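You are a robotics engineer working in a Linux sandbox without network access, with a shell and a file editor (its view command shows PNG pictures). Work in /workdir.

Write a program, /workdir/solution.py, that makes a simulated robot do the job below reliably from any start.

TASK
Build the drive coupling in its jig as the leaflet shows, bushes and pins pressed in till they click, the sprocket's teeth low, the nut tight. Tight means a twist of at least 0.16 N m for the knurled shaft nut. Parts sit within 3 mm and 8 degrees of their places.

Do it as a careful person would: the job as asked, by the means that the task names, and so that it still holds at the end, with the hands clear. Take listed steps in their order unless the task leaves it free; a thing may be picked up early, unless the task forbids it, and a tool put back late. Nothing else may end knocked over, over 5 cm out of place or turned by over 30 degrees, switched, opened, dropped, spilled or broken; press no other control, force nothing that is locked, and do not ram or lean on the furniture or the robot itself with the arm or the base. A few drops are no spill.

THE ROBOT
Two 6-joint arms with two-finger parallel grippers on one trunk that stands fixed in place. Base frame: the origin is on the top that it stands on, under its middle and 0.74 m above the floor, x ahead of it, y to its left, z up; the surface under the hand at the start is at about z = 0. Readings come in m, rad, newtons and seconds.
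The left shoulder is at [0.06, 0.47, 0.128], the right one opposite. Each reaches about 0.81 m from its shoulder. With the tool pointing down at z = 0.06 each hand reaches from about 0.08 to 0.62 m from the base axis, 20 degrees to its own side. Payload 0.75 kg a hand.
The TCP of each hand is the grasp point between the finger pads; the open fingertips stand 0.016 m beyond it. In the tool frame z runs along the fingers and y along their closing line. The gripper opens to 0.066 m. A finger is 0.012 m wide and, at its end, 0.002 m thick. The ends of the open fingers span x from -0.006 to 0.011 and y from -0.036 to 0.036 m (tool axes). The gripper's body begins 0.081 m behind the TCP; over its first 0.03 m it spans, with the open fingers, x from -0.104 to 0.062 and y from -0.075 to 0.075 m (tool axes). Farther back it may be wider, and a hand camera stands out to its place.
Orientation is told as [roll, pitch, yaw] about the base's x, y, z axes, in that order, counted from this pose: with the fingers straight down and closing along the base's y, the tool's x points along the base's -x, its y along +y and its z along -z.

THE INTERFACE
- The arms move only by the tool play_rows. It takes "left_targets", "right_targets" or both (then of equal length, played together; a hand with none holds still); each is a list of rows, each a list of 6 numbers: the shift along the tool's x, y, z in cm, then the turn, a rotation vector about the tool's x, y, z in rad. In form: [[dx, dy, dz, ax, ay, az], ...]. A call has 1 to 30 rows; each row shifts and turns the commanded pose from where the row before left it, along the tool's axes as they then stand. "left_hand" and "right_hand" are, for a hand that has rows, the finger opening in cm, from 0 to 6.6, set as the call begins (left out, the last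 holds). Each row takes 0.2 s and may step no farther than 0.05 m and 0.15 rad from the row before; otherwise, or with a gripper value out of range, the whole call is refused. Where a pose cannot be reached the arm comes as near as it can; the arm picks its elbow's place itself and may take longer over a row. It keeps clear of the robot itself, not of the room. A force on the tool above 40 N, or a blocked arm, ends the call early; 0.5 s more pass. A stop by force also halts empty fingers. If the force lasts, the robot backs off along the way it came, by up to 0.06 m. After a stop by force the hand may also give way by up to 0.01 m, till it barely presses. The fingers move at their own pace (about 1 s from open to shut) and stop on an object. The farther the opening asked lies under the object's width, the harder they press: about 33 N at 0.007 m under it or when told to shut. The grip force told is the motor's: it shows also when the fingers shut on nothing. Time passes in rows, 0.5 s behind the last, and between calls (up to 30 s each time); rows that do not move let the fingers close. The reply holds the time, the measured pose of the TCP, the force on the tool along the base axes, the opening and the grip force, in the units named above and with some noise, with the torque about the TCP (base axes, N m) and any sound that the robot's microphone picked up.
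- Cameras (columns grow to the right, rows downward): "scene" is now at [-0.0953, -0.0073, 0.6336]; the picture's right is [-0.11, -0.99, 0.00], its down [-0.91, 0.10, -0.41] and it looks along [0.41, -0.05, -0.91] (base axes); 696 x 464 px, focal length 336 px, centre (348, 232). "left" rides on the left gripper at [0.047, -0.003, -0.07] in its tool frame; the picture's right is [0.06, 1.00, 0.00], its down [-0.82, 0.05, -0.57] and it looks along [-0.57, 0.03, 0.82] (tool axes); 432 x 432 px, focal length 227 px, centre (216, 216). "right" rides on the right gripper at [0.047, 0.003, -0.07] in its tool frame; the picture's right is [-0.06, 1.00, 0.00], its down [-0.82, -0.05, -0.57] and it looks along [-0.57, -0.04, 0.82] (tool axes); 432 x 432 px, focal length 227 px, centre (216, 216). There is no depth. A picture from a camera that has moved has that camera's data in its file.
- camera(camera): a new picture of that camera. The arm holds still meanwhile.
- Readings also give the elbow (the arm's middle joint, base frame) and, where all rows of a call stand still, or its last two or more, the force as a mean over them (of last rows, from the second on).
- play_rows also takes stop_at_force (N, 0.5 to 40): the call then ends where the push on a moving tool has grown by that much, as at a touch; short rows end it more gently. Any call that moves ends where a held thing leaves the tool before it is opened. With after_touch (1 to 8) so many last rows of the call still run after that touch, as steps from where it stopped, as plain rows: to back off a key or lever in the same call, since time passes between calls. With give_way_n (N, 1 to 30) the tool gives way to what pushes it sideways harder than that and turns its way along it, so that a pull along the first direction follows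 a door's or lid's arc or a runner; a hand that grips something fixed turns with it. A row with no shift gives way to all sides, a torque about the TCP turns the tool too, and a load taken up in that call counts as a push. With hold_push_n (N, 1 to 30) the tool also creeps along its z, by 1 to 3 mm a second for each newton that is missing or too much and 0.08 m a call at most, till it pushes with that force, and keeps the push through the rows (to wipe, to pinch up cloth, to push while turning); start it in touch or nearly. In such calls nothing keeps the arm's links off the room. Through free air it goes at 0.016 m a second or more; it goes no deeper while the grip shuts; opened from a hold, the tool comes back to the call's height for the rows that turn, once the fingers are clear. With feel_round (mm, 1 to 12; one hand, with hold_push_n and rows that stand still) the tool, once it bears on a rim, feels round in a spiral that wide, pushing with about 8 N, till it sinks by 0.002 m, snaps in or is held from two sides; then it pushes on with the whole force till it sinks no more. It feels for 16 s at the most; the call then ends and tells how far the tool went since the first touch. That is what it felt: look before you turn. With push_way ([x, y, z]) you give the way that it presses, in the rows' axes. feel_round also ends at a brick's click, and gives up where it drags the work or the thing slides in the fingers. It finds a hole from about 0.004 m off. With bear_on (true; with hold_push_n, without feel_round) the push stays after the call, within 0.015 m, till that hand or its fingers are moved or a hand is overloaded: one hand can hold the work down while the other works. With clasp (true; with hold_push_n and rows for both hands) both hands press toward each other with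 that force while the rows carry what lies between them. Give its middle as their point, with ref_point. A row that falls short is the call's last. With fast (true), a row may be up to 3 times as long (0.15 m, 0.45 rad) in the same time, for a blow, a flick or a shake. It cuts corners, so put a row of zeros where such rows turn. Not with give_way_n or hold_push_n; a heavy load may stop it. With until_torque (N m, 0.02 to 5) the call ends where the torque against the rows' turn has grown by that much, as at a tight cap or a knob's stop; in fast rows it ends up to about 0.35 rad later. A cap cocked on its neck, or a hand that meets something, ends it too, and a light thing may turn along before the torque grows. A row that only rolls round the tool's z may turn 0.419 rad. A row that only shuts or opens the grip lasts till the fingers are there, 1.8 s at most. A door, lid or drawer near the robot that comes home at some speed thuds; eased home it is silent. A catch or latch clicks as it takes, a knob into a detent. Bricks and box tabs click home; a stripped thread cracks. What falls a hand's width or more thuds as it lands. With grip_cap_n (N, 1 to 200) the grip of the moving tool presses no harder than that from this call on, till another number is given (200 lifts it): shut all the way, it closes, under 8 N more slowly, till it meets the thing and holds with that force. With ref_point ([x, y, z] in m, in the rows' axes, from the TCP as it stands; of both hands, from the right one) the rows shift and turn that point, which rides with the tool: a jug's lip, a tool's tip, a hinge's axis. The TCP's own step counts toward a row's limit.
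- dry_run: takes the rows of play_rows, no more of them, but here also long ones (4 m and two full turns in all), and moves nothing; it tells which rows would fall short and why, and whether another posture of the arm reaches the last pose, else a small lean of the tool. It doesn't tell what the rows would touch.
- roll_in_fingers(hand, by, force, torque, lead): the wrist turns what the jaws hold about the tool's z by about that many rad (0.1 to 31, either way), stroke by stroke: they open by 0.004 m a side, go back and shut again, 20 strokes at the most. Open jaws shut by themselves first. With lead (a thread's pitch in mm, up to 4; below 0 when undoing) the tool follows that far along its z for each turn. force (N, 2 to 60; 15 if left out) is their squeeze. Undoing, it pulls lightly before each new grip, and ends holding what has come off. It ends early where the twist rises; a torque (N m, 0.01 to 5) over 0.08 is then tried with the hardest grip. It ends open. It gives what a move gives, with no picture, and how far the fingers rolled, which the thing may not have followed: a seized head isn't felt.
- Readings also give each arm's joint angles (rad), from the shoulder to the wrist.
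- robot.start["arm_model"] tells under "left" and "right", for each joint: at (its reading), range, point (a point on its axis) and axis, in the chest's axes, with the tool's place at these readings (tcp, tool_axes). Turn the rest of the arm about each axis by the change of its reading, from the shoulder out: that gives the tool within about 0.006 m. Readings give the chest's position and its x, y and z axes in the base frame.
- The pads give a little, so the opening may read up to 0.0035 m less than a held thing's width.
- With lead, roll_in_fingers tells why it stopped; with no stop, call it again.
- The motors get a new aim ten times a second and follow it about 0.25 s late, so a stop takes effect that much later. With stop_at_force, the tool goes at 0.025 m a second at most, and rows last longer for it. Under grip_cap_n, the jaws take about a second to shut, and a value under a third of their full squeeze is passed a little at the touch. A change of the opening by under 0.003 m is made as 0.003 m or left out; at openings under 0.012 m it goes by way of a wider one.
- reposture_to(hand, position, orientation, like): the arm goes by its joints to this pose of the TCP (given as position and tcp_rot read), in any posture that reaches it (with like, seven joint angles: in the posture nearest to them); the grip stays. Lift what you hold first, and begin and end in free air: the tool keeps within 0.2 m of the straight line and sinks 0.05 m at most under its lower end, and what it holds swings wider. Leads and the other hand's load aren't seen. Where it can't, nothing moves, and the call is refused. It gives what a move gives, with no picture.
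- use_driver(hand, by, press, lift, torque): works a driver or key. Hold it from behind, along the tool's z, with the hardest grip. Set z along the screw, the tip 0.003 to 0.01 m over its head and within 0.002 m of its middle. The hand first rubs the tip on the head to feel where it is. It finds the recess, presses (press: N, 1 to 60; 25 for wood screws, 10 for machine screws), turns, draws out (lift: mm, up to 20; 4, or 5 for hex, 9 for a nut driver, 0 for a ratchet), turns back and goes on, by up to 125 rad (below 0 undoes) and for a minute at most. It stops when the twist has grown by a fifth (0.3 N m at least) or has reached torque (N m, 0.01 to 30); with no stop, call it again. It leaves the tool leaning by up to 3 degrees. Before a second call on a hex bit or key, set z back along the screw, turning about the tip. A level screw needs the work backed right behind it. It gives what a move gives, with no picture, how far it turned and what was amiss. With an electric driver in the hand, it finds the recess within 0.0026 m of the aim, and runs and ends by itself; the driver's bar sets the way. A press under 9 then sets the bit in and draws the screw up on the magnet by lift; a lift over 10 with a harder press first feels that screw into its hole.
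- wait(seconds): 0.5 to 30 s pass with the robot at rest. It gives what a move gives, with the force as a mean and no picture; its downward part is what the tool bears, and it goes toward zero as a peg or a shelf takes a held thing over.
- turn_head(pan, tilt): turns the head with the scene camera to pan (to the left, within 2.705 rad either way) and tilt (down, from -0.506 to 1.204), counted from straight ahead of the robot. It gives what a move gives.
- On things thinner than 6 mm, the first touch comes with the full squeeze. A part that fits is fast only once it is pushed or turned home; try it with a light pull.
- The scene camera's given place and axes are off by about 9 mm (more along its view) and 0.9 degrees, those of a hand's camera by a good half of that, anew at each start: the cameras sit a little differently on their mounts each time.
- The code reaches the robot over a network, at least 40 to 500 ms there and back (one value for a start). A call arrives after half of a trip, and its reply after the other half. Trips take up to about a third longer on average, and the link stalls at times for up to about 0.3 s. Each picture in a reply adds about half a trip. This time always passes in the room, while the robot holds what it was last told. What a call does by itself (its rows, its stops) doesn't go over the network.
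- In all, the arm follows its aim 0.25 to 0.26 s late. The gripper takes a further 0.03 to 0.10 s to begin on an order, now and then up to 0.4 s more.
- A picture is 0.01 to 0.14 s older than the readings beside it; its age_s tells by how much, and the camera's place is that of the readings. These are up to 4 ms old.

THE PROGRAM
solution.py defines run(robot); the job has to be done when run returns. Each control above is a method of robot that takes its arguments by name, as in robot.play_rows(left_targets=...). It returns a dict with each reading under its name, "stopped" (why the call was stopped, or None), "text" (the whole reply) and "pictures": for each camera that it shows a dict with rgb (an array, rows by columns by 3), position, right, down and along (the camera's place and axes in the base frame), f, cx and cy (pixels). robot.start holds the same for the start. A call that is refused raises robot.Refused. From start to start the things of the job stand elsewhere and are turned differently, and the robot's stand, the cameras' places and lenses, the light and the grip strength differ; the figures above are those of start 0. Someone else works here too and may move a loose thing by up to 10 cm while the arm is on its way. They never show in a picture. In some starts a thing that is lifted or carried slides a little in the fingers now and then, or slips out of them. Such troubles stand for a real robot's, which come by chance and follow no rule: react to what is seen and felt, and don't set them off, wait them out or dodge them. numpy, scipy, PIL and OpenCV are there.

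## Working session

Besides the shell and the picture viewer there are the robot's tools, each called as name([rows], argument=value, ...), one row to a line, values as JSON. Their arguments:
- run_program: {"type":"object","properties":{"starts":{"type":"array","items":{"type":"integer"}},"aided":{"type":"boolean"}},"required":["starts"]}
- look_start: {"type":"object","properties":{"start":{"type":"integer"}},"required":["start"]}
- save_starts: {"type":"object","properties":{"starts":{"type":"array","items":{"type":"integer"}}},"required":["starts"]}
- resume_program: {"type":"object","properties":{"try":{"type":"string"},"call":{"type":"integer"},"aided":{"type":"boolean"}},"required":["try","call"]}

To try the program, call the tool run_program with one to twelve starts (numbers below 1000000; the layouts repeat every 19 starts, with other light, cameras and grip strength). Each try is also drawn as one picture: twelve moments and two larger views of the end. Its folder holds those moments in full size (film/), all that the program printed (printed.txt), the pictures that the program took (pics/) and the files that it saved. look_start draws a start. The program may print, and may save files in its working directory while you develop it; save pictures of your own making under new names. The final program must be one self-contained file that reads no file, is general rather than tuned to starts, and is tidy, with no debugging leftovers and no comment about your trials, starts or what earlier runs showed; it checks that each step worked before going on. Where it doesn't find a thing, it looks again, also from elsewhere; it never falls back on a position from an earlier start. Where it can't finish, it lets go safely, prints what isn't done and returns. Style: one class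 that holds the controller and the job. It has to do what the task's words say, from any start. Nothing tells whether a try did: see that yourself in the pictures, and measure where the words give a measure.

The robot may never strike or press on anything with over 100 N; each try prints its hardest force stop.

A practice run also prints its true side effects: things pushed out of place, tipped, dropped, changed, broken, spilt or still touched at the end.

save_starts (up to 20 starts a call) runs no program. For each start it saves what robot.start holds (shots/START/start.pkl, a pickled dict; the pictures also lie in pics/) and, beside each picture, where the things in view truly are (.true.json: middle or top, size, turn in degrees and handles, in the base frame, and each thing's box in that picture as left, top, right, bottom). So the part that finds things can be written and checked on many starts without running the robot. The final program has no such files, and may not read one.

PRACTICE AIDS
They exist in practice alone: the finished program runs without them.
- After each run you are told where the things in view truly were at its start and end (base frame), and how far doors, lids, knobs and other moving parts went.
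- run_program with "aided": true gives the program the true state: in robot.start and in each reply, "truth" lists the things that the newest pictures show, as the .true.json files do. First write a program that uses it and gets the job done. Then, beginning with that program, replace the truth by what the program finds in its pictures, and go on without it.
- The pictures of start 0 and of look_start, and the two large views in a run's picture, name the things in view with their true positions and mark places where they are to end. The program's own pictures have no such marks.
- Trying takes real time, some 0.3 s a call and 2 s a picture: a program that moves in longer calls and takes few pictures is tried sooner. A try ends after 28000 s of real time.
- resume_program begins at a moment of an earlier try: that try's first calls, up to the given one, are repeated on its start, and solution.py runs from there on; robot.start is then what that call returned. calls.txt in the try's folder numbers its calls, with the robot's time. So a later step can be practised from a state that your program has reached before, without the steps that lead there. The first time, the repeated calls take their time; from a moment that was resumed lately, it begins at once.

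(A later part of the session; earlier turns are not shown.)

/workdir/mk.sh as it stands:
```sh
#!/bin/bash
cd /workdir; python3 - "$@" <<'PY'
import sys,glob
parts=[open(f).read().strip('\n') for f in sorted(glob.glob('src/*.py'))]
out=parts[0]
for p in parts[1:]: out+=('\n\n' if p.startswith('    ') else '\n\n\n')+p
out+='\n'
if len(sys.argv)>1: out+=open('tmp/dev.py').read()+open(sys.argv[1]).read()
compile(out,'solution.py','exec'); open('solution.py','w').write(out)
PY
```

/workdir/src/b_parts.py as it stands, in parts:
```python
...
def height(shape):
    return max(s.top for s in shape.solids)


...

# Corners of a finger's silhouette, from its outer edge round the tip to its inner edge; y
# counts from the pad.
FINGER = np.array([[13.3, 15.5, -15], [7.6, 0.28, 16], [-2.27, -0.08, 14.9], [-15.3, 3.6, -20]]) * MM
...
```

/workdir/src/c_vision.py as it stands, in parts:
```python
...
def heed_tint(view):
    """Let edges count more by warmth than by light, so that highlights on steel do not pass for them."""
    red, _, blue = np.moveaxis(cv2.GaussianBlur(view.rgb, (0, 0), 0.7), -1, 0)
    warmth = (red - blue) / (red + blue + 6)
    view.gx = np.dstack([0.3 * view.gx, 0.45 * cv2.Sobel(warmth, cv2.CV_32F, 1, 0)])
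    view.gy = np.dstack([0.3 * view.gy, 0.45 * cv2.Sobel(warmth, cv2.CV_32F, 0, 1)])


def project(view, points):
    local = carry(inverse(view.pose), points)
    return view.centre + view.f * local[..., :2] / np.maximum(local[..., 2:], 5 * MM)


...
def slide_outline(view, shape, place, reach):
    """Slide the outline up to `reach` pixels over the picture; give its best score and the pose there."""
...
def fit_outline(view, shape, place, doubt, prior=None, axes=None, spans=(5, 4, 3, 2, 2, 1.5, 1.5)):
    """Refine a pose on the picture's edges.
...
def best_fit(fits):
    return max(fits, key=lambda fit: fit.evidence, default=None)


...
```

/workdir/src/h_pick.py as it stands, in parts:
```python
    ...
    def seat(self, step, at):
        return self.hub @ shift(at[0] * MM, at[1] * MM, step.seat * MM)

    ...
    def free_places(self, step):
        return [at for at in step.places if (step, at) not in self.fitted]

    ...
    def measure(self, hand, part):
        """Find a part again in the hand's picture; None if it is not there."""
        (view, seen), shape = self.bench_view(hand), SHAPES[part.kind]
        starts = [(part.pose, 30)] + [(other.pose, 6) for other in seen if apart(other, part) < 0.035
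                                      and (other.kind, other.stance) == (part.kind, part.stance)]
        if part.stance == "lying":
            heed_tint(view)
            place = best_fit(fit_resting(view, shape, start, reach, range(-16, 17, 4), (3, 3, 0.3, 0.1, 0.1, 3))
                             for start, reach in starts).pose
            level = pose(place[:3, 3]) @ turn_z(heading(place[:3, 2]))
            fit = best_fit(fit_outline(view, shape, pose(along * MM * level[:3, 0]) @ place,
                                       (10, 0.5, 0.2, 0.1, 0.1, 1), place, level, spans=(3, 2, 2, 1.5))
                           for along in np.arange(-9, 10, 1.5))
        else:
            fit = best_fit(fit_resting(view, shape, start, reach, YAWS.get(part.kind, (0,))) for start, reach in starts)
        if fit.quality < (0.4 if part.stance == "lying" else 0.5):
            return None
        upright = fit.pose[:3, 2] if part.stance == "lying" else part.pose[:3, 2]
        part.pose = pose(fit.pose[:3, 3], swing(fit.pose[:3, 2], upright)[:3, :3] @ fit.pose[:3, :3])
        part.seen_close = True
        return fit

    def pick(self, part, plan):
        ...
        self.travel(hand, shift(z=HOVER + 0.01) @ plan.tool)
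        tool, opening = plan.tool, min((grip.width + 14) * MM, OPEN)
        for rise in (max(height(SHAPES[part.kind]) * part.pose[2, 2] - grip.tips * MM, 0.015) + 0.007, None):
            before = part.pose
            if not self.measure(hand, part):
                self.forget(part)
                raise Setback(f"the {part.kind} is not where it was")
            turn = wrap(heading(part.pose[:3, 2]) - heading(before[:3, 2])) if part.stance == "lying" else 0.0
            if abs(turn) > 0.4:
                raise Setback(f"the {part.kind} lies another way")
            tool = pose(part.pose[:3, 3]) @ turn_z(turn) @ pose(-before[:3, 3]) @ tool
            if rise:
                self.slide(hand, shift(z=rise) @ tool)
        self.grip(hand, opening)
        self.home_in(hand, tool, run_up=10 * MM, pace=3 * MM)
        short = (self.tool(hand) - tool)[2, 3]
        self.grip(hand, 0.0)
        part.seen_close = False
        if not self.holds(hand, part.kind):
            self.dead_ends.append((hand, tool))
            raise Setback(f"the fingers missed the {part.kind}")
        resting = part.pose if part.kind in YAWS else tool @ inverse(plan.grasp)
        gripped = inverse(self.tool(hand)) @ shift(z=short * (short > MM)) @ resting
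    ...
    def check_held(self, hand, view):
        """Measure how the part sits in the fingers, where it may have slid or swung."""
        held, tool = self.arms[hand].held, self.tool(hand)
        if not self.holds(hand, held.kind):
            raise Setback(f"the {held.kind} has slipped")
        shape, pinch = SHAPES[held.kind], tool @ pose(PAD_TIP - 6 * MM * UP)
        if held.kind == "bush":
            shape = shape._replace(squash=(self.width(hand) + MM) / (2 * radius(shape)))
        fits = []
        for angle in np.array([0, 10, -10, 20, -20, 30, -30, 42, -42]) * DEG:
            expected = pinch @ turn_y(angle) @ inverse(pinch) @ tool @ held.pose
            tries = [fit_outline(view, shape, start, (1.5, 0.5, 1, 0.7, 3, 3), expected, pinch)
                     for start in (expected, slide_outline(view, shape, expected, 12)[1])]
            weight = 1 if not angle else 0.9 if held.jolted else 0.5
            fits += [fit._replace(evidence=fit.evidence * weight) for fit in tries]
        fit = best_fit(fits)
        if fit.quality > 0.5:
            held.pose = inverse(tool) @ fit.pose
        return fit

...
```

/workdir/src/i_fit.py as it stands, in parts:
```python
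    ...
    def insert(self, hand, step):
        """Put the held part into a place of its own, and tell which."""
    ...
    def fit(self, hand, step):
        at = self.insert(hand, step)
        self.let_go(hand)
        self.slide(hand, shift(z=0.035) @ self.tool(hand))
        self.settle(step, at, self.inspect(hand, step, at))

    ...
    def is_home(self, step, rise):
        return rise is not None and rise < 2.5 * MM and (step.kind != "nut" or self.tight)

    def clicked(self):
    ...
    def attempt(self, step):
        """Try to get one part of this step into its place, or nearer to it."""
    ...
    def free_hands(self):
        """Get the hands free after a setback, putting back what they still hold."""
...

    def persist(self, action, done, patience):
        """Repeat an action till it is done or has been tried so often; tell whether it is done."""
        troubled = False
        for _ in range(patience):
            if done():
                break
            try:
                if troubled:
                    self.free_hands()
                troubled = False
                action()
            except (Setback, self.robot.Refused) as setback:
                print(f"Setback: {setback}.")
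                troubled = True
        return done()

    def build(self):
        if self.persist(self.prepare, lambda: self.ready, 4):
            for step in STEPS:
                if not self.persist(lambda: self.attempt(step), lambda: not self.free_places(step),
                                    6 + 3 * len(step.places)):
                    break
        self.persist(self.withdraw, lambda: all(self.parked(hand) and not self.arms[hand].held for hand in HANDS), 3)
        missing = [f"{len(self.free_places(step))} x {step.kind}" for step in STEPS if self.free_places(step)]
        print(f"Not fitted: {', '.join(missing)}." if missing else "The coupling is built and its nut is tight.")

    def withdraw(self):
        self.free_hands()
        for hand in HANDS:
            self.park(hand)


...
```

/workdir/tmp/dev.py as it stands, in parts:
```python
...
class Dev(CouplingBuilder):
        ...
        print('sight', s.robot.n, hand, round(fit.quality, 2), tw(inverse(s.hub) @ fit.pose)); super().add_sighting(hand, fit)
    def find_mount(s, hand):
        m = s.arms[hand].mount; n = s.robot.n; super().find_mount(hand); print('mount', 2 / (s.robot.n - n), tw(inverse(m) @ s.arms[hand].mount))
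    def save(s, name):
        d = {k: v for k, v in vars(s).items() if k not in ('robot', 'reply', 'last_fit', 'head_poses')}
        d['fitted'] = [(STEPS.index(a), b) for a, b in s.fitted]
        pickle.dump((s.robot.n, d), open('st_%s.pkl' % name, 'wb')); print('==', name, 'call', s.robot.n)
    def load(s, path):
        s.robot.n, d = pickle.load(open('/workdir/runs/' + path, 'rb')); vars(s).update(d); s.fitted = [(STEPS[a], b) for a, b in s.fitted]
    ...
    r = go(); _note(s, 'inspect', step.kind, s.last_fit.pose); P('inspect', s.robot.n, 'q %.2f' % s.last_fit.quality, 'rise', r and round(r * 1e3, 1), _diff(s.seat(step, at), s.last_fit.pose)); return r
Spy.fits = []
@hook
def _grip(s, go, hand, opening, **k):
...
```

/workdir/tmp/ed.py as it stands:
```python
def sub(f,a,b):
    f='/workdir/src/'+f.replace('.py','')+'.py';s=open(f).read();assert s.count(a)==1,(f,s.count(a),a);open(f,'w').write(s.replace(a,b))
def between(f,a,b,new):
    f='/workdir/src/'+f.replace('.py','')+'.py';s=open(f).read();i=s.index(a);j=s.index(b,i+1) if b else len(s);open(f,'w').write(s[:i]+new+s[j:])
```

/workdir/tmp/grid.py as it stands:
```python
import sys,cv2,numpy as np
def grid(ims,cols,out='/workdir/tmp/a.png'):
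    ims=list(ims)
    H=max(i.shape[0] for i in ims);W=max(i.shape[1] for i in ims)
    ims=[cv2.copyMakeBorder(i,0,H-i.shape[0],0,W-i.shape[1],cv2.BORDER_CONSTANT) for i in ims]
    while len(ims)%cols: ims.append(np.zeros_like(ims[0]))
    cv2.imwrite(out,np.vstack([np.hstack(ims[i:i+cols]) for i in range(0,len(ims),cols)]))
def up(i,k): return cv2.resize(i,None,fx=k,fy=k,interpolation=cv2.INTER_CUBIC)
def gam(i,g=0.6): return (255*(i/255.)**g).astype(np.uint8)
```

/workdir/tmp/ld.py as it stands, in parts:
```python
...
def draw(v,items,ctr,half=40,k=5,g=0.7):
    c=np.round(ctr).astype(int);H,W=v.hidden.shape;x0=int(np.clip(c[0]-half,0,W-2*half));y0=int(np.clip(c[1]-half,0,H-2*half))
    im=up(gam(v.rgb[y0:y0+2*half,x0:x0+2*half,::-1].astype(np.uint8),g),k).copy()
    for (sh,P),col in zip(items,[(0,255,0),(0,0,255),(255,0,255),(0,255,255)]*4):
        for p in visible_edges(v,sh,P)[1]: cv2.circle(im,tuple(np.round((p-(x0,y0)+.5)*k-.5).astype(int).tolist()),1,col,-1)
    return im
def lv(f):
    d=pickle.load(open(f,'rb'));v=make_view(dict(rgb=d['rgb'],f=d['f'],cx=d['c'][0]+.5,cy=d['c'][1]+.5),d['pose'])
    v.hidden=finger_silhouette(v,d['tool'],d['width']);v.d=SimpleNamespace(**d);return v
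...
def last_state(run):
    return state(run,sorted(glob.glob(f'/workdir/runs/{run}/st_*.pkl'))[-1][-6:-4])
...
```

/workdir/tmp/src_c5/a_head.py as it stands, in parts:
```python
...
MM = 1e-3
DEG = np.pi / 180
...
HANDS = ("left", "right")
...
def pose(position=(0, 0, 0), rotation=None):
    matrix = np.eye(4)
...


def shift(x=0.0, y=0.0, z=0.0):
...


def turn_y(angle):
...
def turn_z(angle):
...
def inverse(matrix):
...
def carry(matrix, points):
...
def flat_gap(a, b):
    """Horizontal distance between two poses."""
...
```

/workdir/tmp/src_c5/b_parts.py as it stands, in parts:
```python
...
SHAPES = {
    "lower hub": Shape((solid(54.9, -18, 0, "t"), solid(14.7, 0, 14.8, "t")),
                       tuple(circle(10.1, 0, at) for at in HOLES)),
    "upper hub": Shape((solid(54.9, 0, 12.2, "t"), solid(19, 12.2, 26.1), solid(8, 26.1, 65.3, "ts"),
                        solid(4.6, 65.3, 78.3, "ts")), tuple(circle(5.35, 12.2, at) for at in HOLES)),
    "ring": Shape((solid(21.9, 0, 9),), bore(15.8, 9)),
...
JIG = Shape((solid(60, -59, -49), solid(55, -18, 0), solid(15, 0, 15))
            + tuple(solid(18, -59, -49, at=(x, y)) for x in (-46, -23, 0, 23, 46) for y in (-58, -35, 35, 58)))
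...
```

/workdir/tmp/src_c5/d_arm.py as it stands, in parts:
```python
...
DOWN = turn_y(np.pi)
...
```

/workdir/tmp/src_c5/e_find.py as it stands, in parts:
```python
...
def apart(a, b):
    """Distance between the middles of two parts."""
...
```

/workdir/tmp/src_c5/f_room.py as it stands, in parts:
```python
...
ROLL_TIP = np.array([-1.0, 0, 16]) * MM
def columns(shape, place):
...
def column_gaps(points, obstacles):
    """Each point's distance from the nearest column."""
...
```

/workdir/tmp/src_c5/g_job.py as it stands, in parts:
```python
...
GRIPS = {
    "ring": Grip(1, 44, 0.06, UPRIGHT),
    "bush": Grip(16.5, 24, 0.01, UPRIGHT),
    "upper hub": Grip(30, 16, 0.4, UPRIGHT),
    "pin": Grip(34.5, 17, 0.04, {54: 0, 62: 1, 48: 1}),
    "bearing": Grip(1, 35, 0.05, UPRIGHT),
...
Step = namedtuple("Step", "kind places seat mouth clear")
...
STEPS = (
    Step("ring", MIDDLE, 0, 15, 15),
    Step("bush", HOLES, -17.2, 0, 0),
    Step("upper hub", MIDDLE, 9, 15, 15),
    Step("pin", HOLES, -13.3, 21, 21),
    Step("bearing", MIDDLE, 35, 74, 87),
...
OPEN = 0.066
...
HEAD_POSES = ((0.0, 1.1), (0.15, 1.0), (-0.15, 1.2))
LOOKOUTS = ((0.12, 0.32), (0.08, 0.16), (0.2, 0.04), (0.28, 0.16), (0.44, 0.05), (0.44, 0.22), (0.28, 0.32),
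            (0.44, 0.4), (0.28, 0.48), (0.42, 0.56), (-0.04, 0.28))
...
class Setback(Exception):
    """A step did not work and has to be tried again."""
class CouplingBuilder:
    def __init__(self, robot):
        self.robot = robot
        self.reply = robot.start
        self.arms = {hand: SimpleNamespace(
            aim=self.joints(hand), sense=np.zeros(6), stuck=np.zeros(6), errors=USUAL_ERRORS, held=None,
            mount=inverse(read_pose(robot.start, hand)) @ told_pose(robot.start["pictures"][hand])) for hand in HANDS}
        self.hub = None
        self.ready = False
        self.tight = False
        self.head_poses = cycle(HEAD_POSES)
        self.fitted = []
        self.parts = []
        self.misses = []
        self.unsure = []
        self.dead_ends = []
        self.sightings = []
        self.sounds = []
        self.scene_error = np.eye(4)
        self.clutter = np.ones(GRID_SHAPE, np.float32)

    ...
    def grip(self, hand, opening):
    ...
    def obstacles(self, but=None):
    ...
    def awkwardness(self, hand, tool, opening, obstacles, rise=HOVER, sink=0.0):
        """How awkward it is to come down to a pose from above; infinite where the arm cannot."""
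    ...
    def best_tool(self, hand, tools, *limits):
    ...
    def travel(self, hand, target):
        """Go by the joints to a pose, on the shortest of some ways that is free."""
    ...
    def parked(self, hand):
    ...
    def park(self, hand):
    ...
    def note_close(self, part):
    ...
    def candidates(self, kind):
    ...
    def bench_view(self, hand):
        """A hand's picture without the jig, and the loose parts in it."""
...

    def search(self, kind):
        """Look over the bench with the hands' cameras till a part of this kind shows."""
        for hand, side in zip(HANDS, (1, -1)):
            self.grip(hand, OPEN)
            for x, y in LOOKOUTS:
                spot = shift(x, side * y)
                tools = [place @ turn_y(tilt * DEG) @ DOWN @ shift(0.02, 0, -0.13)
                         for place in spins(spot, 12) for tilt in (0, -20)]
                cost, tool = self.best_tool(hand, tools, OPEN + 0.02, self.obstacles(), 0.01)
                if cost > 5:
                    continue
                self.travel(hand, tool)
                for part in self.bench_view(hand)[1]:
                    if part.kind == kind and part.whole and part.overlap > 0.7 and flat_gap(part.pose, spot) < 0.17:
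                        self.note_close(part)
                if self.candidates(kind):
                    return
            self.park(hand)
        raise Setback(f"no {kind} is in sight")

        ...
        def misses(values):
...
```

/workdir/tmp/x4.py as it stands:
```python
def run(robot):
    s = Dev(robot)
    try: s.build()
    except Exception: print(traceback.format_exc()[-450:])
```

```bash
cd /workdir; cat > tmp/e1.py <<'E'
exec(open('/workdir/tmp/ed.py').read())
between('h_pick','''        fits = []
        for angle in np.array([0, 10''','''        fit = best_fit(fits)
        if fit.quality > 0.5:''','''        moves = [(np.eye(4), 1)]
        moves += [(shift(z=-drop * MM), 0.8) for drop in np.arange(5, height(shape) / MM - GRIPS[held.kind].tips, 5)]
        moves += [(pinch @ turn_y(side * angle * DEG) @ inverse(pinch), 0.9 if held.jolted else 0.5)
                  for angle in (10, 20, 30, 42) for side in (1, -1)]
        fits = []
        for move, weight in moves:
            expected = move @ tool @ held.pose
            tries = [fit_outline(view, shape, start, (1.5, 0.5, 1, 0.7, 3, 3), expected, pinch)
                     for start in (expected, slide_outline(view, shape, expected, 12)[1])]
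            fits += [fit._replace(evidence=fit.evidence * weight) for fit in tries]
''')
sub('h_pick','''            heed_tint(view)
''','''            heed_tint(view)
            starts += [(start @ PROPPED, reach) for start, reach in starts if start[2, 2] > 0
                       and column_gaps(start[None, :3, 3], columns(JIG, self.hub))[0] < 0.012]
''')
sub('b_parts','''
# Corners of a finger''','''
# From a pin that lies on the bench to one whose shank rests on the jig's plate.
PROPPED = shift(z=40 * MM) @ turn_y(13 * DEG) @ shift(z=-40 * MM)

# Corners of a finger''')
sub('h_pick','''            if abs(turn) > 0.4:
                raise Setback(f"the {part.kind} lies another way")
            tool = pose(part.pose[:3, 3]) @ turn_z(turn) @ pose(-before[:3, 3]) @ tool
''','''            tool = pose(part.pose[:3, 3]) @ turn_z(turn) @ pose(-before[:3, 3]) @ tool
            cost = self.awkwardness(hand, tool, opening, self.obstacles(but=part))
            if abs(turn) > 0.4 or abs(part.pose - before)[2, 2] > 0.1 or cost > plan.cost + 2:
                raise Setback(f"the {part.kind} has to be taken another way")
''')
between('g_job','    def search(','    def find_mount(','''    def look_at(self, hand, spot):
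        """The loose parts that a hand sees from above a spot; none if it cannot get there."""
        tools = [place @ turn_y(tilt * DEG) @ DOWN @ shift(0.02, 0, -0.13)
                 for place in spins(spot, 12) for tilt in (0, -20)]
        cost, tool = self.best_tool(hand, tools, OPEN + 0.02, self.obstacles(), 0.01)
        if cost > 5:
            return []
        self.travel(hand, tool)
        return self.bench_view(hand)[1]

    def search(self, kind):
        """Look over the bench with the hands' cameras, and closer at each glimpse, till a part of this kind shows."""
        offset = next(self.search_offsets)
        for hand, side in zip(HANDS, (1, -1)):
            self.grip(hand, OPEN)
            spots = [shift(x + offset, side * (y + offset)) for x, y in LOOKOUTS]
            spots[:0] = [shift(*part.pose[:2, 3]) for part in self.misses[-1:] if part.kind == kind]
            glimpsed = []
            while spots:
                spot = spots.pop(0)
                for part in self.look_at(hand, spot):
                    if part.kind != kind:
                        continue
                    if part.whole and part.overlap > 0.7 and flat_gap(part.pose, spot) < 0.17:
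                        self.note_close(part)
                    elif len(glimpsed) < 5 and all(apart(part, other) > 0.04 for other in glimpsed):
                        glimpsed.append(part)
                        spots.insert(0, shift(*part.pose[:2, 3]))
                if self.candidates(kind):
                    return
            self.park(hand)
        self.vain_searches += 1
        raise Setback(f"no {kind} is in sight")

''')
sub('g_job','''        self.head_poses = cycle(HEAD_POSES)
''','''        self.head_poses = cycle(HEAD_POSES)
        self.search_offsets = cycle((0.0, 0.04, -0.04))
        self.vain_searches = 0
''')
sub('i_fit','''        return rise is not None and rise < 2.5 * MM and (step.kind != "nut" or self.tight)
''','''        return rise is not None and (rise < 4.5 * MM and self.tight if step.kind == "nut" else rise < 2.5 * MM)
''')
between('i_fit','    def persist(','    def withdraw(','''    def persist(self, action, done, patience):
        """Repeat an action till it is done, has been tried so often or finds nothing; tell whether it is done."""
        troubled, self.vain_searches = False, 0
        for _ in range(patience):
            if done() or self.vain_searches > 3:
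                break
            try:
                if troubled:
                    self.free_hands()
                troubled = False
                action()
            except (Setback, self.robot.Refused) as setback:
                print(f"Setback: {setback}.")
                troubled = True
        return done()

    def build(self):
        if self.persist(self.prepare, lambda: self.ready, 4):
            for step in STEPS:
                if not self.persist(lambda: self.attempt(step), lambda: not self.free_places(step),
                                    8 + 4 * len(step.places)):
                    break
        self.persist(self.withdraw, lambda: all(self.parked(hand) and not self.arms[hand].held for hand in HANDS), 3)
        missing = [f"{len(self.free_places(step))} x {step.kind}" for step in STEPS if self.free_places(step)]
        print(f"Not fitted: {', '.join(missing)}." if missing else "The coupling is built and its nut is tight.")

''')
E
python3 tmp/e1.py; sed -i "s/'last_fit', 'head_poses')/'last_fit', 'head_poses', 'search_offsets')/" tmp/dev.py
cat >> tmp/dev.py <<'E'
Dev.nutlog = None
@hook
def _roll(s, go, hand, angle):
    r = go()
    if s.nutlog is not None and angle > 0: s.nutlog.append('%.2f/%.1f/%.0f' % (r, (carry(s.tool(hand), ROLL_TIP) - s.nutseat[:3, 3])[2] * 1e3, s.reply[hand + '_wrist_force'][2]))
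    return r
@hook
def _new_grip(s, go, hand, seat):
    s.nutseat = seat
    if s.nutlog: open('nut.txt', 'a').write(' '.join(s.nutlog) + '\n')
    s.nutlog = None; r = go(); s.nutlog = ['G%.1f' % ((carry(s.tool(hand), ROLL_TIP) - seat[:3, 3])[2] * 1e3)]; return r
_old_rd = Dev.run_down
def _rd2(s, *a):
    try: _old_rd(s, *a)
    finally:
        if s.nutlog: open('nut.txt', 'a').write(' '.join(s.nutlog) + '\n')
        s.nutlog = None
Dev.run_down = _rd2
E
cat > tmp/q5.py <<'E'
exec(open('/workdir/tmp/ld.py').read())
ims=[]
run='028_start14'
for n,st in ((401,'06'),(550,'09')):
    v=lv(f'runs/{run}/v/{n:04d}.pkl');s=last_state(run);s.fitted=[(Step(*a),b) for a,b in v.d.fitted];s.look=lambda h:v
    part=[p for p in s.misses if p.kind=='pin'][0];print(part.pose[:3,3],part.pose[:3,2])
    f=s.measure('right',part);print(f and f.quality,part.pose[:3,3]*1e3,part.pose[:3,2])
    ims.append(draw(v,[(SHAPES['pin'],part.pose)],project(v,part.pose[:3,3]),80,2))
    v=lv(f'runs/{run}/v/{n:04d}.pkl');f=s.measure('right',part);print(f and f.quality,part.pose[:3,3]*1e3,part.pose[:3,2])
run='028_start6';FT=pickle.load(open(f'runs/{run}/fits.pkl','rb'))
for n in (322,324):
    v=lv(f'runs/{run}/v/{n:04d}.pkl');s=last_state(run);s.tool=lambda h:v.d.tool;s.width=lambda h:v.d.width;h=s.arms['left'].held=SimpleNamespace(**v.d.held);b=h.pose
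    f=s.check_held('left',v);print(f.quality,(h.pose-b)[:3,3]*1e3);ims.append(draw(v,[(SHAPES['upper hub'],f.pose)],(216,160),160,1))
grid(ims,4)
E
python3 tmp/q5.py
```

```text
[ 0.36 -0.06  0.  ] [-0.18 -0.98  0.1 ]
0.5018608651411713 [355.08 -61.18  13.89] [-0.01 -0.99 -0.12]
0.4885999840029194 [355.03 -62.44  13.89] [-0.   -0.99 -0.12]
[ 0.36 -0.06  0.  ] [-0.18 -0.98  0.1 ]
0.5004067920825896 [351.57 -63.15  13.88] [ 0.07 -0.99 -0.12]
0.545276586688826 [351.6  -63.16  13.88] [ 0.07 -0.99 -0.12]
0.8488301955873578 [ 2.33  0.27 34.87]
0.8133896278456144 [ 3.97 -0.5  34.63]
```

View /workdir/tmp/a.png

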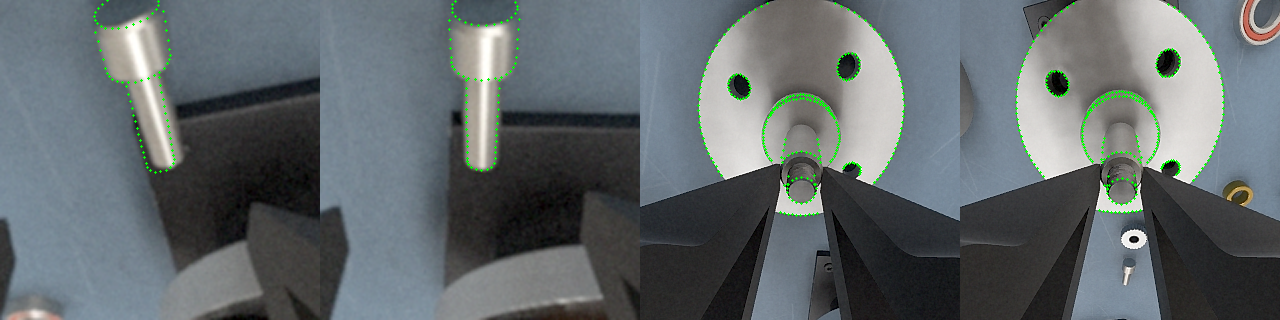

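```bash
cd /workdir; ./mk.sh tmp/x4.py
```

```text
(no output)
```

run_program(starts=[38,43,46,50,51,53,54,3,14,47,56,44], aided=true)

```text
start 38: the program ran to its end; ended at 1634 s after 971 calls; force stops 0; side effects: none; picture: runs/029_start38/film.png
truly, at the start (base frame, m): bronze thrust ring middle [0.465, 0.053, 0.005], turned -46.0 degrees; upper coupling hub middle [0.386, 0.205, 0.039], turned 179.0 degrees; ball bearing middle [0.175, 0.0, 0.006], turned 164.0 degrees; brass distance collar middle [0.106, -0.12, 0.007], turned -110.0 degrees; chain sprocket middle [0.265, -0.163, 0.008], turned 26.0 degrees; rubber bush middle [0.196, 0.239, 0.012], turned 93.0 degrees; drive pin middle [0.249, -0.271, 0.007], turned -180.0 degrees; rubber bush middle [0.211, 0.342, 0.012], turned 84.0 degrees; drive pin middle [0.401, -0.081, 0.007], turned 104.0 degrees; rubber bush middle [0.262, 0.311, 0.012], turned 134.0 degrees; drive pin middle [0.4, 0.062, 0.007], turned 35.0 degrees; rubber bush middle [0.201, 0.142, 0.012], turned 103.0 degrees; drive pin middle [0.315, -0.294, 0.007], turned -137.0 degrees; knurled shaft nut middle [0.309, -0.442, 0.008], turned -56.0 degrees; lower coupling hub middle [0.31, 0.0, 0.043], turned -90.0 degrees; pin block middle [0.39, -0.24, 0.015], turned -90.0 degrees
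truly, at the end (base frame, m): upper coupling hub middle [0.31, 0.0, 0.106], turned -91.0 degrees; ball bearing middle [0.31, 0.0, 0.099], turned 147.0 degrees; chain sprocket middle [0.31, 0.0, 0.126], turned 32.0 degrees; drive pin middle [0.283, -0.026, 0.069], turned -162.0 degrees; drive pin middle [0.337, -0.028, 0.069], turned -59.0 degrees; rubber bush middle [0.337, 0.027, 0.054], turned 32.0 degrees; drive pin middle [0.284, 0.027, 0.069], turned 159.0 degrees; knurled shaft nut middle [0.31, 0.0, 0.142], turned 8.0 degrees; pin block middle [0.39, -0.24, 0.015], turned -90.0 degrees; parts bin middle [0.59, 0.52, 0.063], turned -92.0 degrees; ear defenders middle [0.61, -0.5, 0.041], turned -20.0 degrees

start 43: the program ran to its end; ended at 1620 s after 941 calls; force stops 0; side effects: none; picture: runs/029_start43/film.png
truly, at the start (base frame, m): bronze thrust ring middle [0.104, 0.239, 0.005], turned -45.0 degrees; upper coupling hub middle [0.321, 0.255, 0.039], turned -55.0 degrees; ball bearing middle [0.436, 0.081, 0.006], turned -171.0 degrees; brass distance collar middle [0.413, -0.11, 0.007], turned -173.0 degrees; chain sprocket middle [0.166, -0.259, 0.008], turned -111.0 degrees; rubber bush middle [0.217, 0.028, 0.012], turned -60.0 degrees; drive pin middle [0.205, -0.147, 0.007], turned -34.0 degrees; rubber bush middle [0.23, 0.137, 0.012], turned 87.0 degrees; drive pin middle [0.238, -0.305, 0.007], turned -170.0 degrees; rubber bush middle [0.176, 0.356, 0.012], turned 163.0 degrees; drive pin middle [0.49, -0.321, 0.007], turned -79.0 degrees; rubber bush middle [0.119, 0.326, 0.012], turned -69.0 degrees; drive pin middle [0.274, -0.246, 0.007], turned -48.0 degrees; knurled shaft nut middle [0.438, -0.011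, 0.008], turned 83.0 degrees; lower coupling hub middle [0.31, 0.0, 0.043], turned -90.0 degrees; pin block middle [0.39, -0.24, 0.015], turned -90.0 degrees
truly, at the end (base frame, m): upper coupling hub middle [0.31, 0.001, 0.106], turned -90.0 degrees; ball bearing middle [0.31, 0.001, 0.099], turned 55.0 degrees; chain sprocket middle [0.31, 0.001, 0.126], turned 131.0 degrees; drive pin middle [0.336, -0.026, 0.069], turned -59.0 degrees; drive pin middle [0.283, -0.026, 0.069], turned -161.0 degrees; drive pin middle [0.283, 0.028, 0.069], turned 136.0 degrees; knurled shaft nut middle [0.31, 0.001, 0.142], turned -73.0 degrees; pin block middle [0.39, -0.24, 0.015], turned -90.0 degrees; parts bin middle [0.59, 0.52, 0.063], turned -92.0 degrees; ear defenders middle [0.61, -0.5, 0.041], turned -20.0 degrees

start 46: the program ran to its end; ended at 2485 s after 1501 calls; force stops 0; side effects: none; picture: runs/029_start46/film.png
truly, at the start (base frame, m): bronze thrust ring middle [0.217, 0.228, 0.005], turned 87.0 degrees; upper coupling hub middle [0.109, 0.299, 0.039], turned 79.0 degrees; ball bearing middle [0.114, 0.009, 0.006], turned -3.0 degrees; brass distance collar middle [0.201, -0.155, 0.007], turned 29.0 degrees; chain sprocket middle [0.08, -0.214, 0.008], turned -53.0 degrees; rubber bush middle [0.184, 0.169, 0.012], turned 22.0 degrees; drive pin middle [0.412, -0.236, 0.007], turned -46.0 degrees; rubber bush middle [0.394, 0.231, 0.012], turned -126.0 degrees; drive pin middle [0.233, -0.344, 0.007], turned 67.0 degrees; rubber bush middle [0.364, 0.074, 0.012], turned -2.0 degrees; drive pin middle [0.22, -0.264, 0.007], turned -73.0 degrees; rubber bush middle [0.431, 0.349, 0.012], turned -81.0 degrees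; drive pin middle [0.376, -0.04, 0.007], turned -88.0 degrees; knurled shaft nut middle [0.564, -0.201, 0.008], turned -33.0 degrees; lower coupling hub middle [0.26, 0.05, 0.043], turned -90.0 degrees; pin block middle [0.34, -0.19, 0.015], turned -90.0 degrees
truly, at the end (base frame, m): upper coupling hub middle [0.26, 0.051, 0.106], turned 86.0 degrees; ball bearing middle [0.26, 0.051, 0.099], turned -23.0 degrees; chain sprocket middle [0.26, 0.05, 0.126], turned -109.0 degrees; drive pin middle [0.288, 0.076, 0.069], turned 30.0 degrees; drive pin middle [0.231, 0.026, 0.069], turned -164.0 degrees; drive pin middle [0.285, 0.022, 0.069], turned -60.0 degrees; drive pin middle [0.235, 0.079, 0.069], turned 156.0 degrees; knurled shaft nut middle [0.26, 0.051, 0.142], turned 153.0 degrees; lower coupling hub middle [0.26, 0.051, 0.043], turned -93.0 degrees; pin block middle [0.34, -0.19, 0.015], turned -90.0 degrees; leaflet middle [0.564, 0.056, 0.133], turned -87.0 degrees; ear defenders middle [0.56, -0.45, 0.041], turned -20.0 degrees

start 50: the program ran to its end; ended at 1571 s after 943 calls; force stops 0; side effects: none; picture: runs/029_start50/film.png
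truly, at the start (base frame, m): bronze thrust ring middle [0.054, 0.272, 0.005], turned -164.0 degrees; upper coupling hub middle [0.342, 0.465, 0.039], turned -53.0 degrees; ball bearing middle [0.459, 0.084, 0.006], turned 114.0 degrees; brass distance collar middle [0.495, -0.246, 0.007], turned 24.0 degrees; chain sprocket middle [0.486, -0.142, 0.008], turned 56.0 degrees; rubber bush middle [0.404, 0.131, 0.012], turned -113.0 degrees; drive pin middle [0.299, -0.113, 0.007], turned 82.0 degrees; rubber bush middle [0.12, 0.083, 0.012], turned -160.0 degrees; drive pin middle [0.42, 0.012, 0.007], turned -7.0 degrees; rubber bush middle [0.215, 0.112, 0.012], turned -99.0 degrees; drive pin middle [0.255, -0.035, 0.007], turned -137.0 degrees; rubber bush middle [0.27, 0.291, 0.012], turned 119.0 degrees; drive pin middle [0.145, -0.076, 0.007], turned 137.0 degrees; knurled shaft nut middle [0.15, -0.238, 0.008], turned 47.0 degrees; lower coupling hub middle [0.31, 0.1, 0.043], turned -90.0 degrees; pin block middle [0.39, -0.14, 0.015], turned -90.0 degrees
truly, at the end (base frame, m): upper coupling hub middle [0.31, 0.1, 0.106], turned -93.0 degrees; ball bearing middle [0.31, 0.101, 0.099], turned -154.0 degrees; chain sprocket middle [0.31, 0.101, 0.126], turned 158.0 degrees; drive pin middle [0.284, 0.129, 0.069], turned -179.0 degrees; drive pin middle [0.335, 0.072, 0.069], turned -74.0 degrees; drive pin middle [0.281, 0.075, 0.069], turned -142.0 degrees; drive pin middle [0.338, 0.126, 0.069], turned 15.0 degrees; knurled shaft nut middle [0.31, 0.1, 0.142], turned 97.0 degrees; ear defenders middle [0.61, -0.4, 0.041], turned -20.0 degrees; parts bin middle [0.59, 0.62, 0.063], turned -92.0 degrees; pin block middle [0.39, -0.14, 0.015], turned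 -90.0 degrees; lower coupling hub middle [0.31, 0.1, 0.043], turned -92.0 degrees

start 51: the program ran to its end; ended at 1729 s after 986 calls; force stops 0; side effects: none; picture: runs/029_start51/film.png
truly, at the start (base frame, m): bronze thrust ring middle [0.095, 0.175, 0.005], turned -49.0 degrees; upper coupling hub middle [0.332, 0.201, 0.039], turned -11.0 degrees; ball bearing middle [0.171, -0.05, 0.006], turned -124.0 degrees; brass distance collar middle [0.396, 0.094, 0.007], turned 88.0 degrees; chain sprocket middle [0.276, -0.384, 0.008], turned -97.0 degrees; rubber bush middle [0.179, 0.394, 0.012], turned 81.0 degrees; drive pin middle [0.27, -0.077, 0.007], turned -43.0 degrees; rubber bush middle [0.211, 0.217, 0.012], turned 139.0 degrees; drive pin middle [0.36, 0.042, 0.007], turned -96.0 degrees; rubber bush middle [0.158, 0.249, 0.012], turned 176.0 degrees; drive pin middle [0.417, -0.193, 0.007], turned -56.0 degrees; rubber bush middle [0.028, 0.148, 0.012], turned 138.0 degrees; drive pin middle [0.395, -0.352, 0.007], turned 78.0 degrees; knurled shaft nut middle [0.255, -0.279, 0.008], turned 37.0 degrees; pin block middle [0.34, -0.19, 0.015], turned -90.0 degrees; lower coupling hub middle [0.26, 0.05, 0.043], turned -90.0 degrees
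truly, at the end (base frame, m): upper coupling hub middle [0.259, 0.05, 0.106], turned -3.0 degrees; ball bearing middle [0.259, 0.05, 0.099], turned -111.0 degrees; chain sprocket middle [0.259, 0.05, 0.126], turned -30.0 degrees; drive pin middle [0.287, 0.076, 0.069], turned 71.0 degrees; drive pin middle [0.285, 0.022, 0.069], turned -36.0 degrees; drive pin middle [0.234, 0.078, 0.069], turned 150.0 degrees; drive pin middle [0.231, 0.025, 0.069], turned -165.0 degrees; knurled shaft nut middle [0.259, 0.05, 0.142], turned 84.0 degrees; ear defenders middle [0.56, -0.45, 0.041], turned -20.0 degrees; parts bin middle [0.54, 0.57, 0.063], turned -92.0 degrees; pin block middle [0.34, -0.19, 0.015], turned -90.0 degrees

start 53: the program ran to its end; ended at 899 s after 522 calls; force stops 0; side effects: none; picture: runs/029_start53/film.png
truly, at the start (base frame, m): bronze thrust ring middle [0.37, 0.192, 0.005], turned -91.0 degrees; upper coupling hub middle [0.219, 0.335, 0.039], turned -84.0 degrees; ball bearing middle [0.199, -0.05, 0.006], turned 161.0 degrees; brass distance collar middle [0.316, -0.216, 0.007], turned 93.0 degrees; chain sprocket middle [0.247, -0.183, 0.008], turned 104.0 degrees; rubber bush middle [0.347, 0.117, 0.012], turned 170.0 degrees; drive pin middle [0.147, -0.172, 0.007], turned 155.0 degrees; rubber bush middle [0.144, 0.09, 0.012], turned -153.0 degrees; drive pin middle [0.132, -0.265, 0.007], turned 64.0 degrees; rubber bush middle [0.417, -0.031, 0.012], turned 174.0 degrees; drive pin middle [0.443, -0.096, 0.007], turned 69.0 degrees; rubber bush middle [0.296, 0.24, 0.012], turned -74.0 degrees; drive pin middle [0.271, -0.116, 0.007], turned -62.0 degrees; knurled shaft nut middle [0.362,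 -0.384, 0.008], turned 62.0 degrees; lower coupling hub middle [0.31, 0.0, 0.043], turned -90.0 degrees; pin block middle [0.39, -0.24, 0.015], turned -90.0 degrees
truly, at the end (base frame, m): bronze thrust ring middle [0.31, 0.0, 0.063], turned -106.0 degrees; upper coupling hub middle [0.184, 0.396, 0.039], turned -77.0 degrees; ball bearing middle [0.199, -0.05, 0.006], turned 161.0 degrees; brass distance collar middle [0.316, -0.216, 0.007], turned 93.0 degrees; chain sprocket middle [0.247, -0.183, 0.008], turned 104.0 degrees; rubber bush middle [0.282, -0.026, 0.054], turned 98.0 degrees; drive pin middle [0.147, -0.172, 0.007], turned 155.0 degrees; rubber bush middle [0.337, 0.026, 0.054], turned 146.0 degrees; drive pin middle [0.132, -0.265, 0.007], turned 64.0 degrees; rubber bush middle [0.336, -0.027, 0.054], turned -162.0 degrees; drive pin middle [0.443, -0.096, 0.007], turned 69.0 degrees; rubber bush middle [0.283, 0.028, 0.054], turned -82.0 degrees; drive pin middle [0.271, -0.116, 0.007], turned -62.0 degrees; knurled shaft nut middle [0.362, -0.384, 0.008], turned 62.0 degrees; pin block middle [0.39, -0.24, 0.015], turned -90.0 degrees; parts bin middle [0.59, 0.52, 0.063], turned -92.0 degrees

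start 54: the program ran to its end; ended at 2655 s after 1501 calls; force stops 0; side effects: dc nut is still touched; picture: runs/029_start54/film.png
truly, at the start (base frame, m): bronze thrust ring middle [0.157, 0.204, 0.005], turned -70.0 degrees; upper coupling hub middle [0.39, 0.391, 0.039], turned 60.0 degrees; ball bearing middle [-0.005, -0.11, 0.006], turned -115.0 degrees; brass distance collar middle [0.253, -0.058, 0.007], turned -114.0 degrees; chain sprocket middle [0.446, -0.202, 0.008], turned 3.0 degrees; rubber bush middle [0.365, 0.163, 0.012], turned 141.0 degrees; drive pin middle [0.284, 0.249, 0.007], turned 92.0 degrees; rubber bush middle [0.018, 0.211, 0.012], turned 168.0 degrees; drive pin middle [0.089, -0.187, 0.007], turned -71.0 degrees; rubber bush middle [0.316, 0.108, 0.012], turned 117.0 degrees; drive pin middle [0.346, 0.029, 0.007], turned -87.0 degrees; rubber bush middle [0.171, 0.402, 0.012], turned 80.0 degrees; drive pin middle [0.124, -0.08, 0.007], turned 39.0 degrees; knurled shaft nut middle [0.101, 0.062, 0.008], turned -68.0 degrees; lower coupling hub middle [0.21, 0.05, 0.043], turned -90.0 degrees; pin block middle [0.29, -0.19, 0.015], turned -90.0 degrees
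truly, at the end (base frame, m): upper coupling hub middle [0.21, 0.05, 0.106], turned -9.0 degrees; ball bearing middle [0.21, 0.05, 0.099], turned -5.0 degrees; chain sprocket middle [0.21, 0.05, 0.126], turned 2.0 degrees; drive pin middle [0.179, 0.028, 0.069], turned -156.0 degrees; drive pin middle [0.232, 0.02, 0.069], turned -42.0 degrees; drive pin middle [0.187, 0.081, 0.069], turned 173.0 degrees; drive pin middle [0.24, 0.073, 0.069], turned 47.0 degrees; knurled shaft nut middle [0.21, 0.05, 0.142], turned 154.0 degrees; lower coupling hub middle [0.21, 0.05, 0.043], turned -98.0 degrees; pin block middle [0.29, -0.19, 0.015], turned -90.0 degrees; leaflet middle [0.498, 0.086, 0.133], turned -89.0 degrees; ear defenders middle [0.51, -0.45, 0.041], turned -20.0 degrees

start 3: the program ran to its end; ended at 2520 s after 1183 calls; force stops 0; side effects: none; picture: runs/029_start3/film.png
truly, at the start (base frame, m): bronze thrust ring middle [0.111, 0.197, 0.005], turned -108.0 degrees; upper coupling hub middle [0.332, 0.152, 0.039], turned 71.0 degrees; ball bearing middle [0.343, -0.187, 0.006], turned 82.0 degrees; brass distance collar middle [0.395, 0.038, 0.007], turned 166.0 degrees; chain sprocket middle [0.292, -0.444, 0.008], turned -24.0 degrees; rubber bush middle [0.212, -0.039, 0.012], turned 53.0 degrees; drive pin middle [0.335, -0.333, 0.007], turned -86.0 degrees; rubber bush middle [0.448, 0.008, 0.012], turned 88.0 degrees; drive pin middle [0.509, -0.305, 0.007], turned 38.0 degrees; rubber bush middle [0.216, 0.255, 0.012], turned 4.0 degrees; drive pin middle [0.255, -0.309, 0.007], turned 63.0 degrees; rubber bush middle [0.437, 0.207, 0.012], turned 65.0 degrees; drive pin middle [0.556, -0.381, 0.007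], turned -5.0 degrees; knurled shaft nut middle [0.473, -0.09, 0.008], turned 108.0 degrees; lower coupling hub middle [0.36, -0.05, 0.043], turned -90.0 degrees; pin block middle [0.44, -0.29, 0.015], turned -90.0 degrees
truly, at the end (base frame, m): upper coupling hub middle [0.36, -0.05, 0.106], turned -90.0 degrees; ball bearing middle [0.36, -0.05, 0.099], turned 105.0 degrees; brass distance collar middle [0.36, -0.05, 0.111], turned -3.0 degrees; chain sprocket middle [0.36, -0.05, 0.126], turned 21.0 degrees; drive pin middle [0.387, -0.023, 0.069], turned 84.0 degrees; drive pin middle [0.333, -0.077, 0.069], turned -179.0 degrees; drive pin middle [0.387, -0.077, 0.069], turned -72.0 degrees; drive pin middle [0.333, -0.023, 0.069], turned 163.0 degrees; knurled shaft nut middle [0.36, -0.05, 0.142], turned -81.0 degrees; pin block middle [0.44, -0.29, 0.015], turned -90.0 degrees; parts bin middle [0.64, 0.47, 0.063], turned -92.0 degrees; ear defenders middle [0.66, -0.55, 0.041], turned -20.0 degrees

start 14: the program ran to its end; ended at 1785 s after 1024 calls; force stops 0; side effects: none; picture: runs/029_start14/film.png
truly, at the start (base frame, m): bronze thrust ring middle [0.148, 0.203, 0.005], turned -1.0 degrees; upper coupling hub middle [0.389, 0.228, 0.039], turned 175.0 degrees; ball bearing middle [0.451, 0.066, 0.006], turned -9.0 degrees; brass distance collar middle [0.447, -0.142, 0.007], turned 98.0 degrees; chain sprocket middle [0.115, -0.209, 0.008], turned -137.0 degrees; rubber bush middle [0.268, 0.108, 0.012], turned -166.0 degrees; drive pin middle [0.29, -0.199, 0.007], turned 22.0 degrees; rubber bush middle [0.322, 0.108, 0.012], turned -115.0 degrees; drive pin middle [0.252, -0.302, 0.007], turned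 -170.0 degrees; rubber bush middle [0.4, 0.11, 0.012], turned 158.0 degrees; drive pin middle [0.447, -0.092, 0.007], turned -80.0 degrees; rubber bush middle [0.258, 0.157, 0.012], turned 22.0 degrees; drive pin middle [0.352, -0.084, 0.011], turned -89.0 degrees; knurled shaft nut middle [0.186, 0.124, 0.008], turned -157.0 degrees; lower coupling hub middle [0.31, 0.0, 0.043], turned -90.0 degrees; pin block middle [0.39, -0.24, 0.015], turned -90.0 degrees
truly, at the end (base frame, m): upper coupling hub middle [0.31, 0.0, 0.106], turned 88.0 degrees; ball bearing middle [0.31, 0.0, 0.099], turned 3.0 degrees; chain sprocket middle [0.31, 0.001, 0.126], turned 77.0 degrees; drive pin middle [0.336, -0.027, 0.069], turned -57.0 degrees; drive pin middle [0.283, -0.026, 0.069], turned -162.0 degrees; drive pin middle [0.338, 0.026, 0.069], turned 47.0 degrees; drive pin middle [0.284, 0.028, 0.069], turned -73.0 degrees; knurled shaft nut middle [0.31, 0.0, 0.142], turned -151.0 degrees; pin block middle [0.39, -0.24, 0.015], turned -90.0 degrees; parts bin middle [0.59, 0.52, 0.063], turned -92.0 degrees; ear defenders middle [0.61, -0.5, 0.041], turned -20.0 degrees

start 47: the program ran to its end; ended at 1562 s after 953 calls; force stops 0; side effects: none; picture: runs/029_start47/film.png
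truly, at the start (base frame, m): bronze thrust ring middle [0.08, 0.121, 0.005], turned -155.0 degrees; upper coupling hub middle [0.23, 0.447, 0.039], turned 69.0 degrees; ball bearing middle [0.258, -0.123, 0.006], turned 174.0 degrees; brass distance collar middle [0.45, 0.062, 0.007], turned -69.0 degrees; chain sprocket middle [0.426, -0.399, 0.008], turned 8.0 degrees; rubber bush middle [0.526, 0.352, 0.012], turned 126.0 degrees; drive pin middle [0.3, -0.177, 0.007], turned 82.0 degrees; rubber bush middle [0.302, 0.227, 0.012], turned 109.0 degrees; drive pin middle [0.466, 0.0, 0.007], turned 14.0 degrees; rubber bush middle [0.262, 0.135, 0.012], turned 10.0 degrees; drive pin middle [0.36, -0.082, 0.007], turned 158.0 degrees; rubber bush middle [0.256, 0.319, 0.012], turned 140.0 degrees; drive pin middle [0.407, -0.062, 0.007], turned -57.0 degrees; knurled shaft nut middle [0.33, -0.293, 0.008], turned 89.0 degrees; lower coupling hub middle [0.36, 0.05, 0.043], turned -90.0 degrees; pin block middle [0.44, -0.19, 0.015], turned -90.0 degrees
truly, at the end (base frame, m): upper coupling hub middle [0.36, 0.051, 0.106], turned 1.0 degrees; ball bearing middle [0.36, 0.051, 0.099], turned -170.0 degrees; chain sprocket middle [0.36, 0.051, 0.126], turned 83.0 degrees; drive pin middle [0.334, 0.023, 0.069], turned -175.0 degrees; drive pin middle [0.333, 0.077, 0.069], turned 169.0 degrees; drive pin middle [0.387, 0.024, 0.069], turned -53.0 degrees; drive pin middle [0.386, 0.078, 0.069], turned 54.0 degrees; knurled shaft nut middle [0.36, 0.051, 0.142], turned 119.0 degrees; pin block middle [0.44, -0.19, 0.015], turned -90.0 degrees; ear defenders middle [0.66, -0.45, 0.041], turned -20.0 degrees; parts bin middle [0.64, 0.57, 0.063], turned -92.0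 degrees

start 56: the program ran to its end; ended at 1753 s after 983 calls; force stops 0; side effects: none; picture: runs/029_start56/film.png
truly, at the start (base frame, m): bronze thrust ring middle [0.184, 0.147, 0.005], turned -61.0 degrees; upper coupling hub middle [0.503, 0.383, 0.039], turned -54.0 degrees; ball bearing middle [0.57, -0.266, 0.006], turned 167.0 degrees; brass distance collar middle [0.245, -0.133, 0.007], turned -117.0 degrees; chain sprocket middle [0.17, -0.082, 0.008], turned 145.0 degrees; rubber bush middle [0.093, 0.163, 0.012], turned -53.0 degrees; drive pin middle [0.366, -0.343, 0.007], turned -158.0 degrees; rubber bush middle [0.318, 0.305, 0.012], turned 8.0 degrees; drive pin middle [0.481, 0.02, 0.007], turned -89.0 degrees; rubber bush middle [0.425, 0.165, 0.012], turned 177.0 degrees; drive pin middle [0.359, -0.219, 0.007], turned -51.0 degrees; rubber bush middle [0.256, 0.361, 0.012], turned 139.0 degrees; drive pin middle [0.085, -0.113, 0.007], turned 154.0 degrees; knurled shaft nut middle [0.47, 0.077, 0.008], turned 16.0 degrees; lower coupling hub middle [0.36, 0.05, 0.043], turned -90.0 degrees; pin block middle [0.44, -0.19, 0.015], turned -90.0 degrees
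truly, at the end (base frame, m): upper coupling hub middle [0.36, 0.051, 0.106], turned -90.0 degrees; ball bearing middle [0.36, 0.051, 0.099], turned -117.0 degrees; chain sprocket middle [0.36, 0.051, 0.126], turned 161.0 degrees; drive pin middle [0.333, 0.024, 0.069], turned -154.0 degrees; drive pin middle [0.333, 0.078, 0.069], turned 178.0 degrees; drive pin middle [0.387, 0.024, 0.069], turned -88.0 degrees; drive pin middle [0.387, 0.078, 0.069], turned 49.0 degrees; knurled shaft nut middle [0.36, 0.051, 0.142], turned 84.0 degrees; pin block middle [0.44, -0.19, 0.015], turned -90.0 degrees; ear defenders middle [0.66, -0.45, 0.041], turned -20.0 degrees; parts bin middle [0.64, 0.57, 0.063], turned -92.0 degrees

start 44: the program ran to its end; ended at 1952 s after 983 calls; force stops 0; side effects: none; picture: runs/029_start44/film.png
truly, at the start (base frame, m): bronze thrust ring middle [0.22, 0.055, 0.005], turned 173.0 degrees; upper coupling hub middle [0.09, 0.122, 0.039], turned -166.0 degrees; ball bearing middle [0.265, -0.014, 0.006], turned -142.0 degrees; brass distance collar middle [0.261, -0.154, 0.007], turned 161.0 degrees; chain sprocket middle [-0.061, -0.231, 0.008], turned 41.0 degrees; rubber bush middle [0.081, 0.25, 0.012], turned 79.0 degrees; drive pin middle [0.35, -0.403, 0.007], turned -108.0 degrees; rubber bush middle [-0.078, 0.271, 0.012], turned 107.0 degrees; drive pin middle [0.129, -0.251, 0.007], turned -168.0 degrees; rubber bush middle [0.051, -0.149, 0.012], turned 25.0 degrees; drive pin middle [-0.096, -0.092, 0.007], turned 159.0 degrees; rubber bush middle [0.191, 0.115, 0.012], turned -54.0 degrees; drive pin middle [0.314, -0.233, 0.007], turned 142.0 degrees; knurled shaft nut middle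 [0.149, -0.186, 0.008], turned 93.0 degrees; parts bin middle [0.44, 0.47, 0.063], turned -92.0 degrees; ear defenders middle [0.46, -0.55, 0.041], turned -20.0 degrees
truly, at the end (base frame, m): upper coupling hub middle [0.16, -0.05, 0.106], turned 174.0 degrees; ball bearing middle [0.16, -0.051, 0.099], turned -126.0 degrees; brass distance collar middle [0.16, -0.05, 0.111], turned 93.0 degrees; chain sprocket middle [0.16, -0.05, 0.126], turned -11.0 degrees; rubber bush middle [0.131, -0.075, 0.054], turned 29.0 degrees; drive pin middle [0.19, -0.027, 0.069], turned 67.0 degrees; drive pin middle [0.137, -0.021, 0.069], turned 40.0 degrees; drive pin middle [0.184, -0.08, 0.069], turned -81.0 degrees; rubber bush middle [0.185, -0.079, 0.054], turned -30.0 degrees; drive pin middle [0.131, -0.074, 0.069], turned -166.0 degrees; knurled shaft nut middle [0.16, -0.05, 0.142], turned 123.0 degrees; parts bin middle [0.44, 0.47, 0.063], turned -92.0 degrees; ear defenders middle [0.46, -0.55, 0.041], turned -20.0 degrees; pin block middle [0.24, -0.29, 0.015], turned -90.0 degrees; penetrating oil can middle [0.5, 0.79, 0.081], turned -90.0 degrees
```

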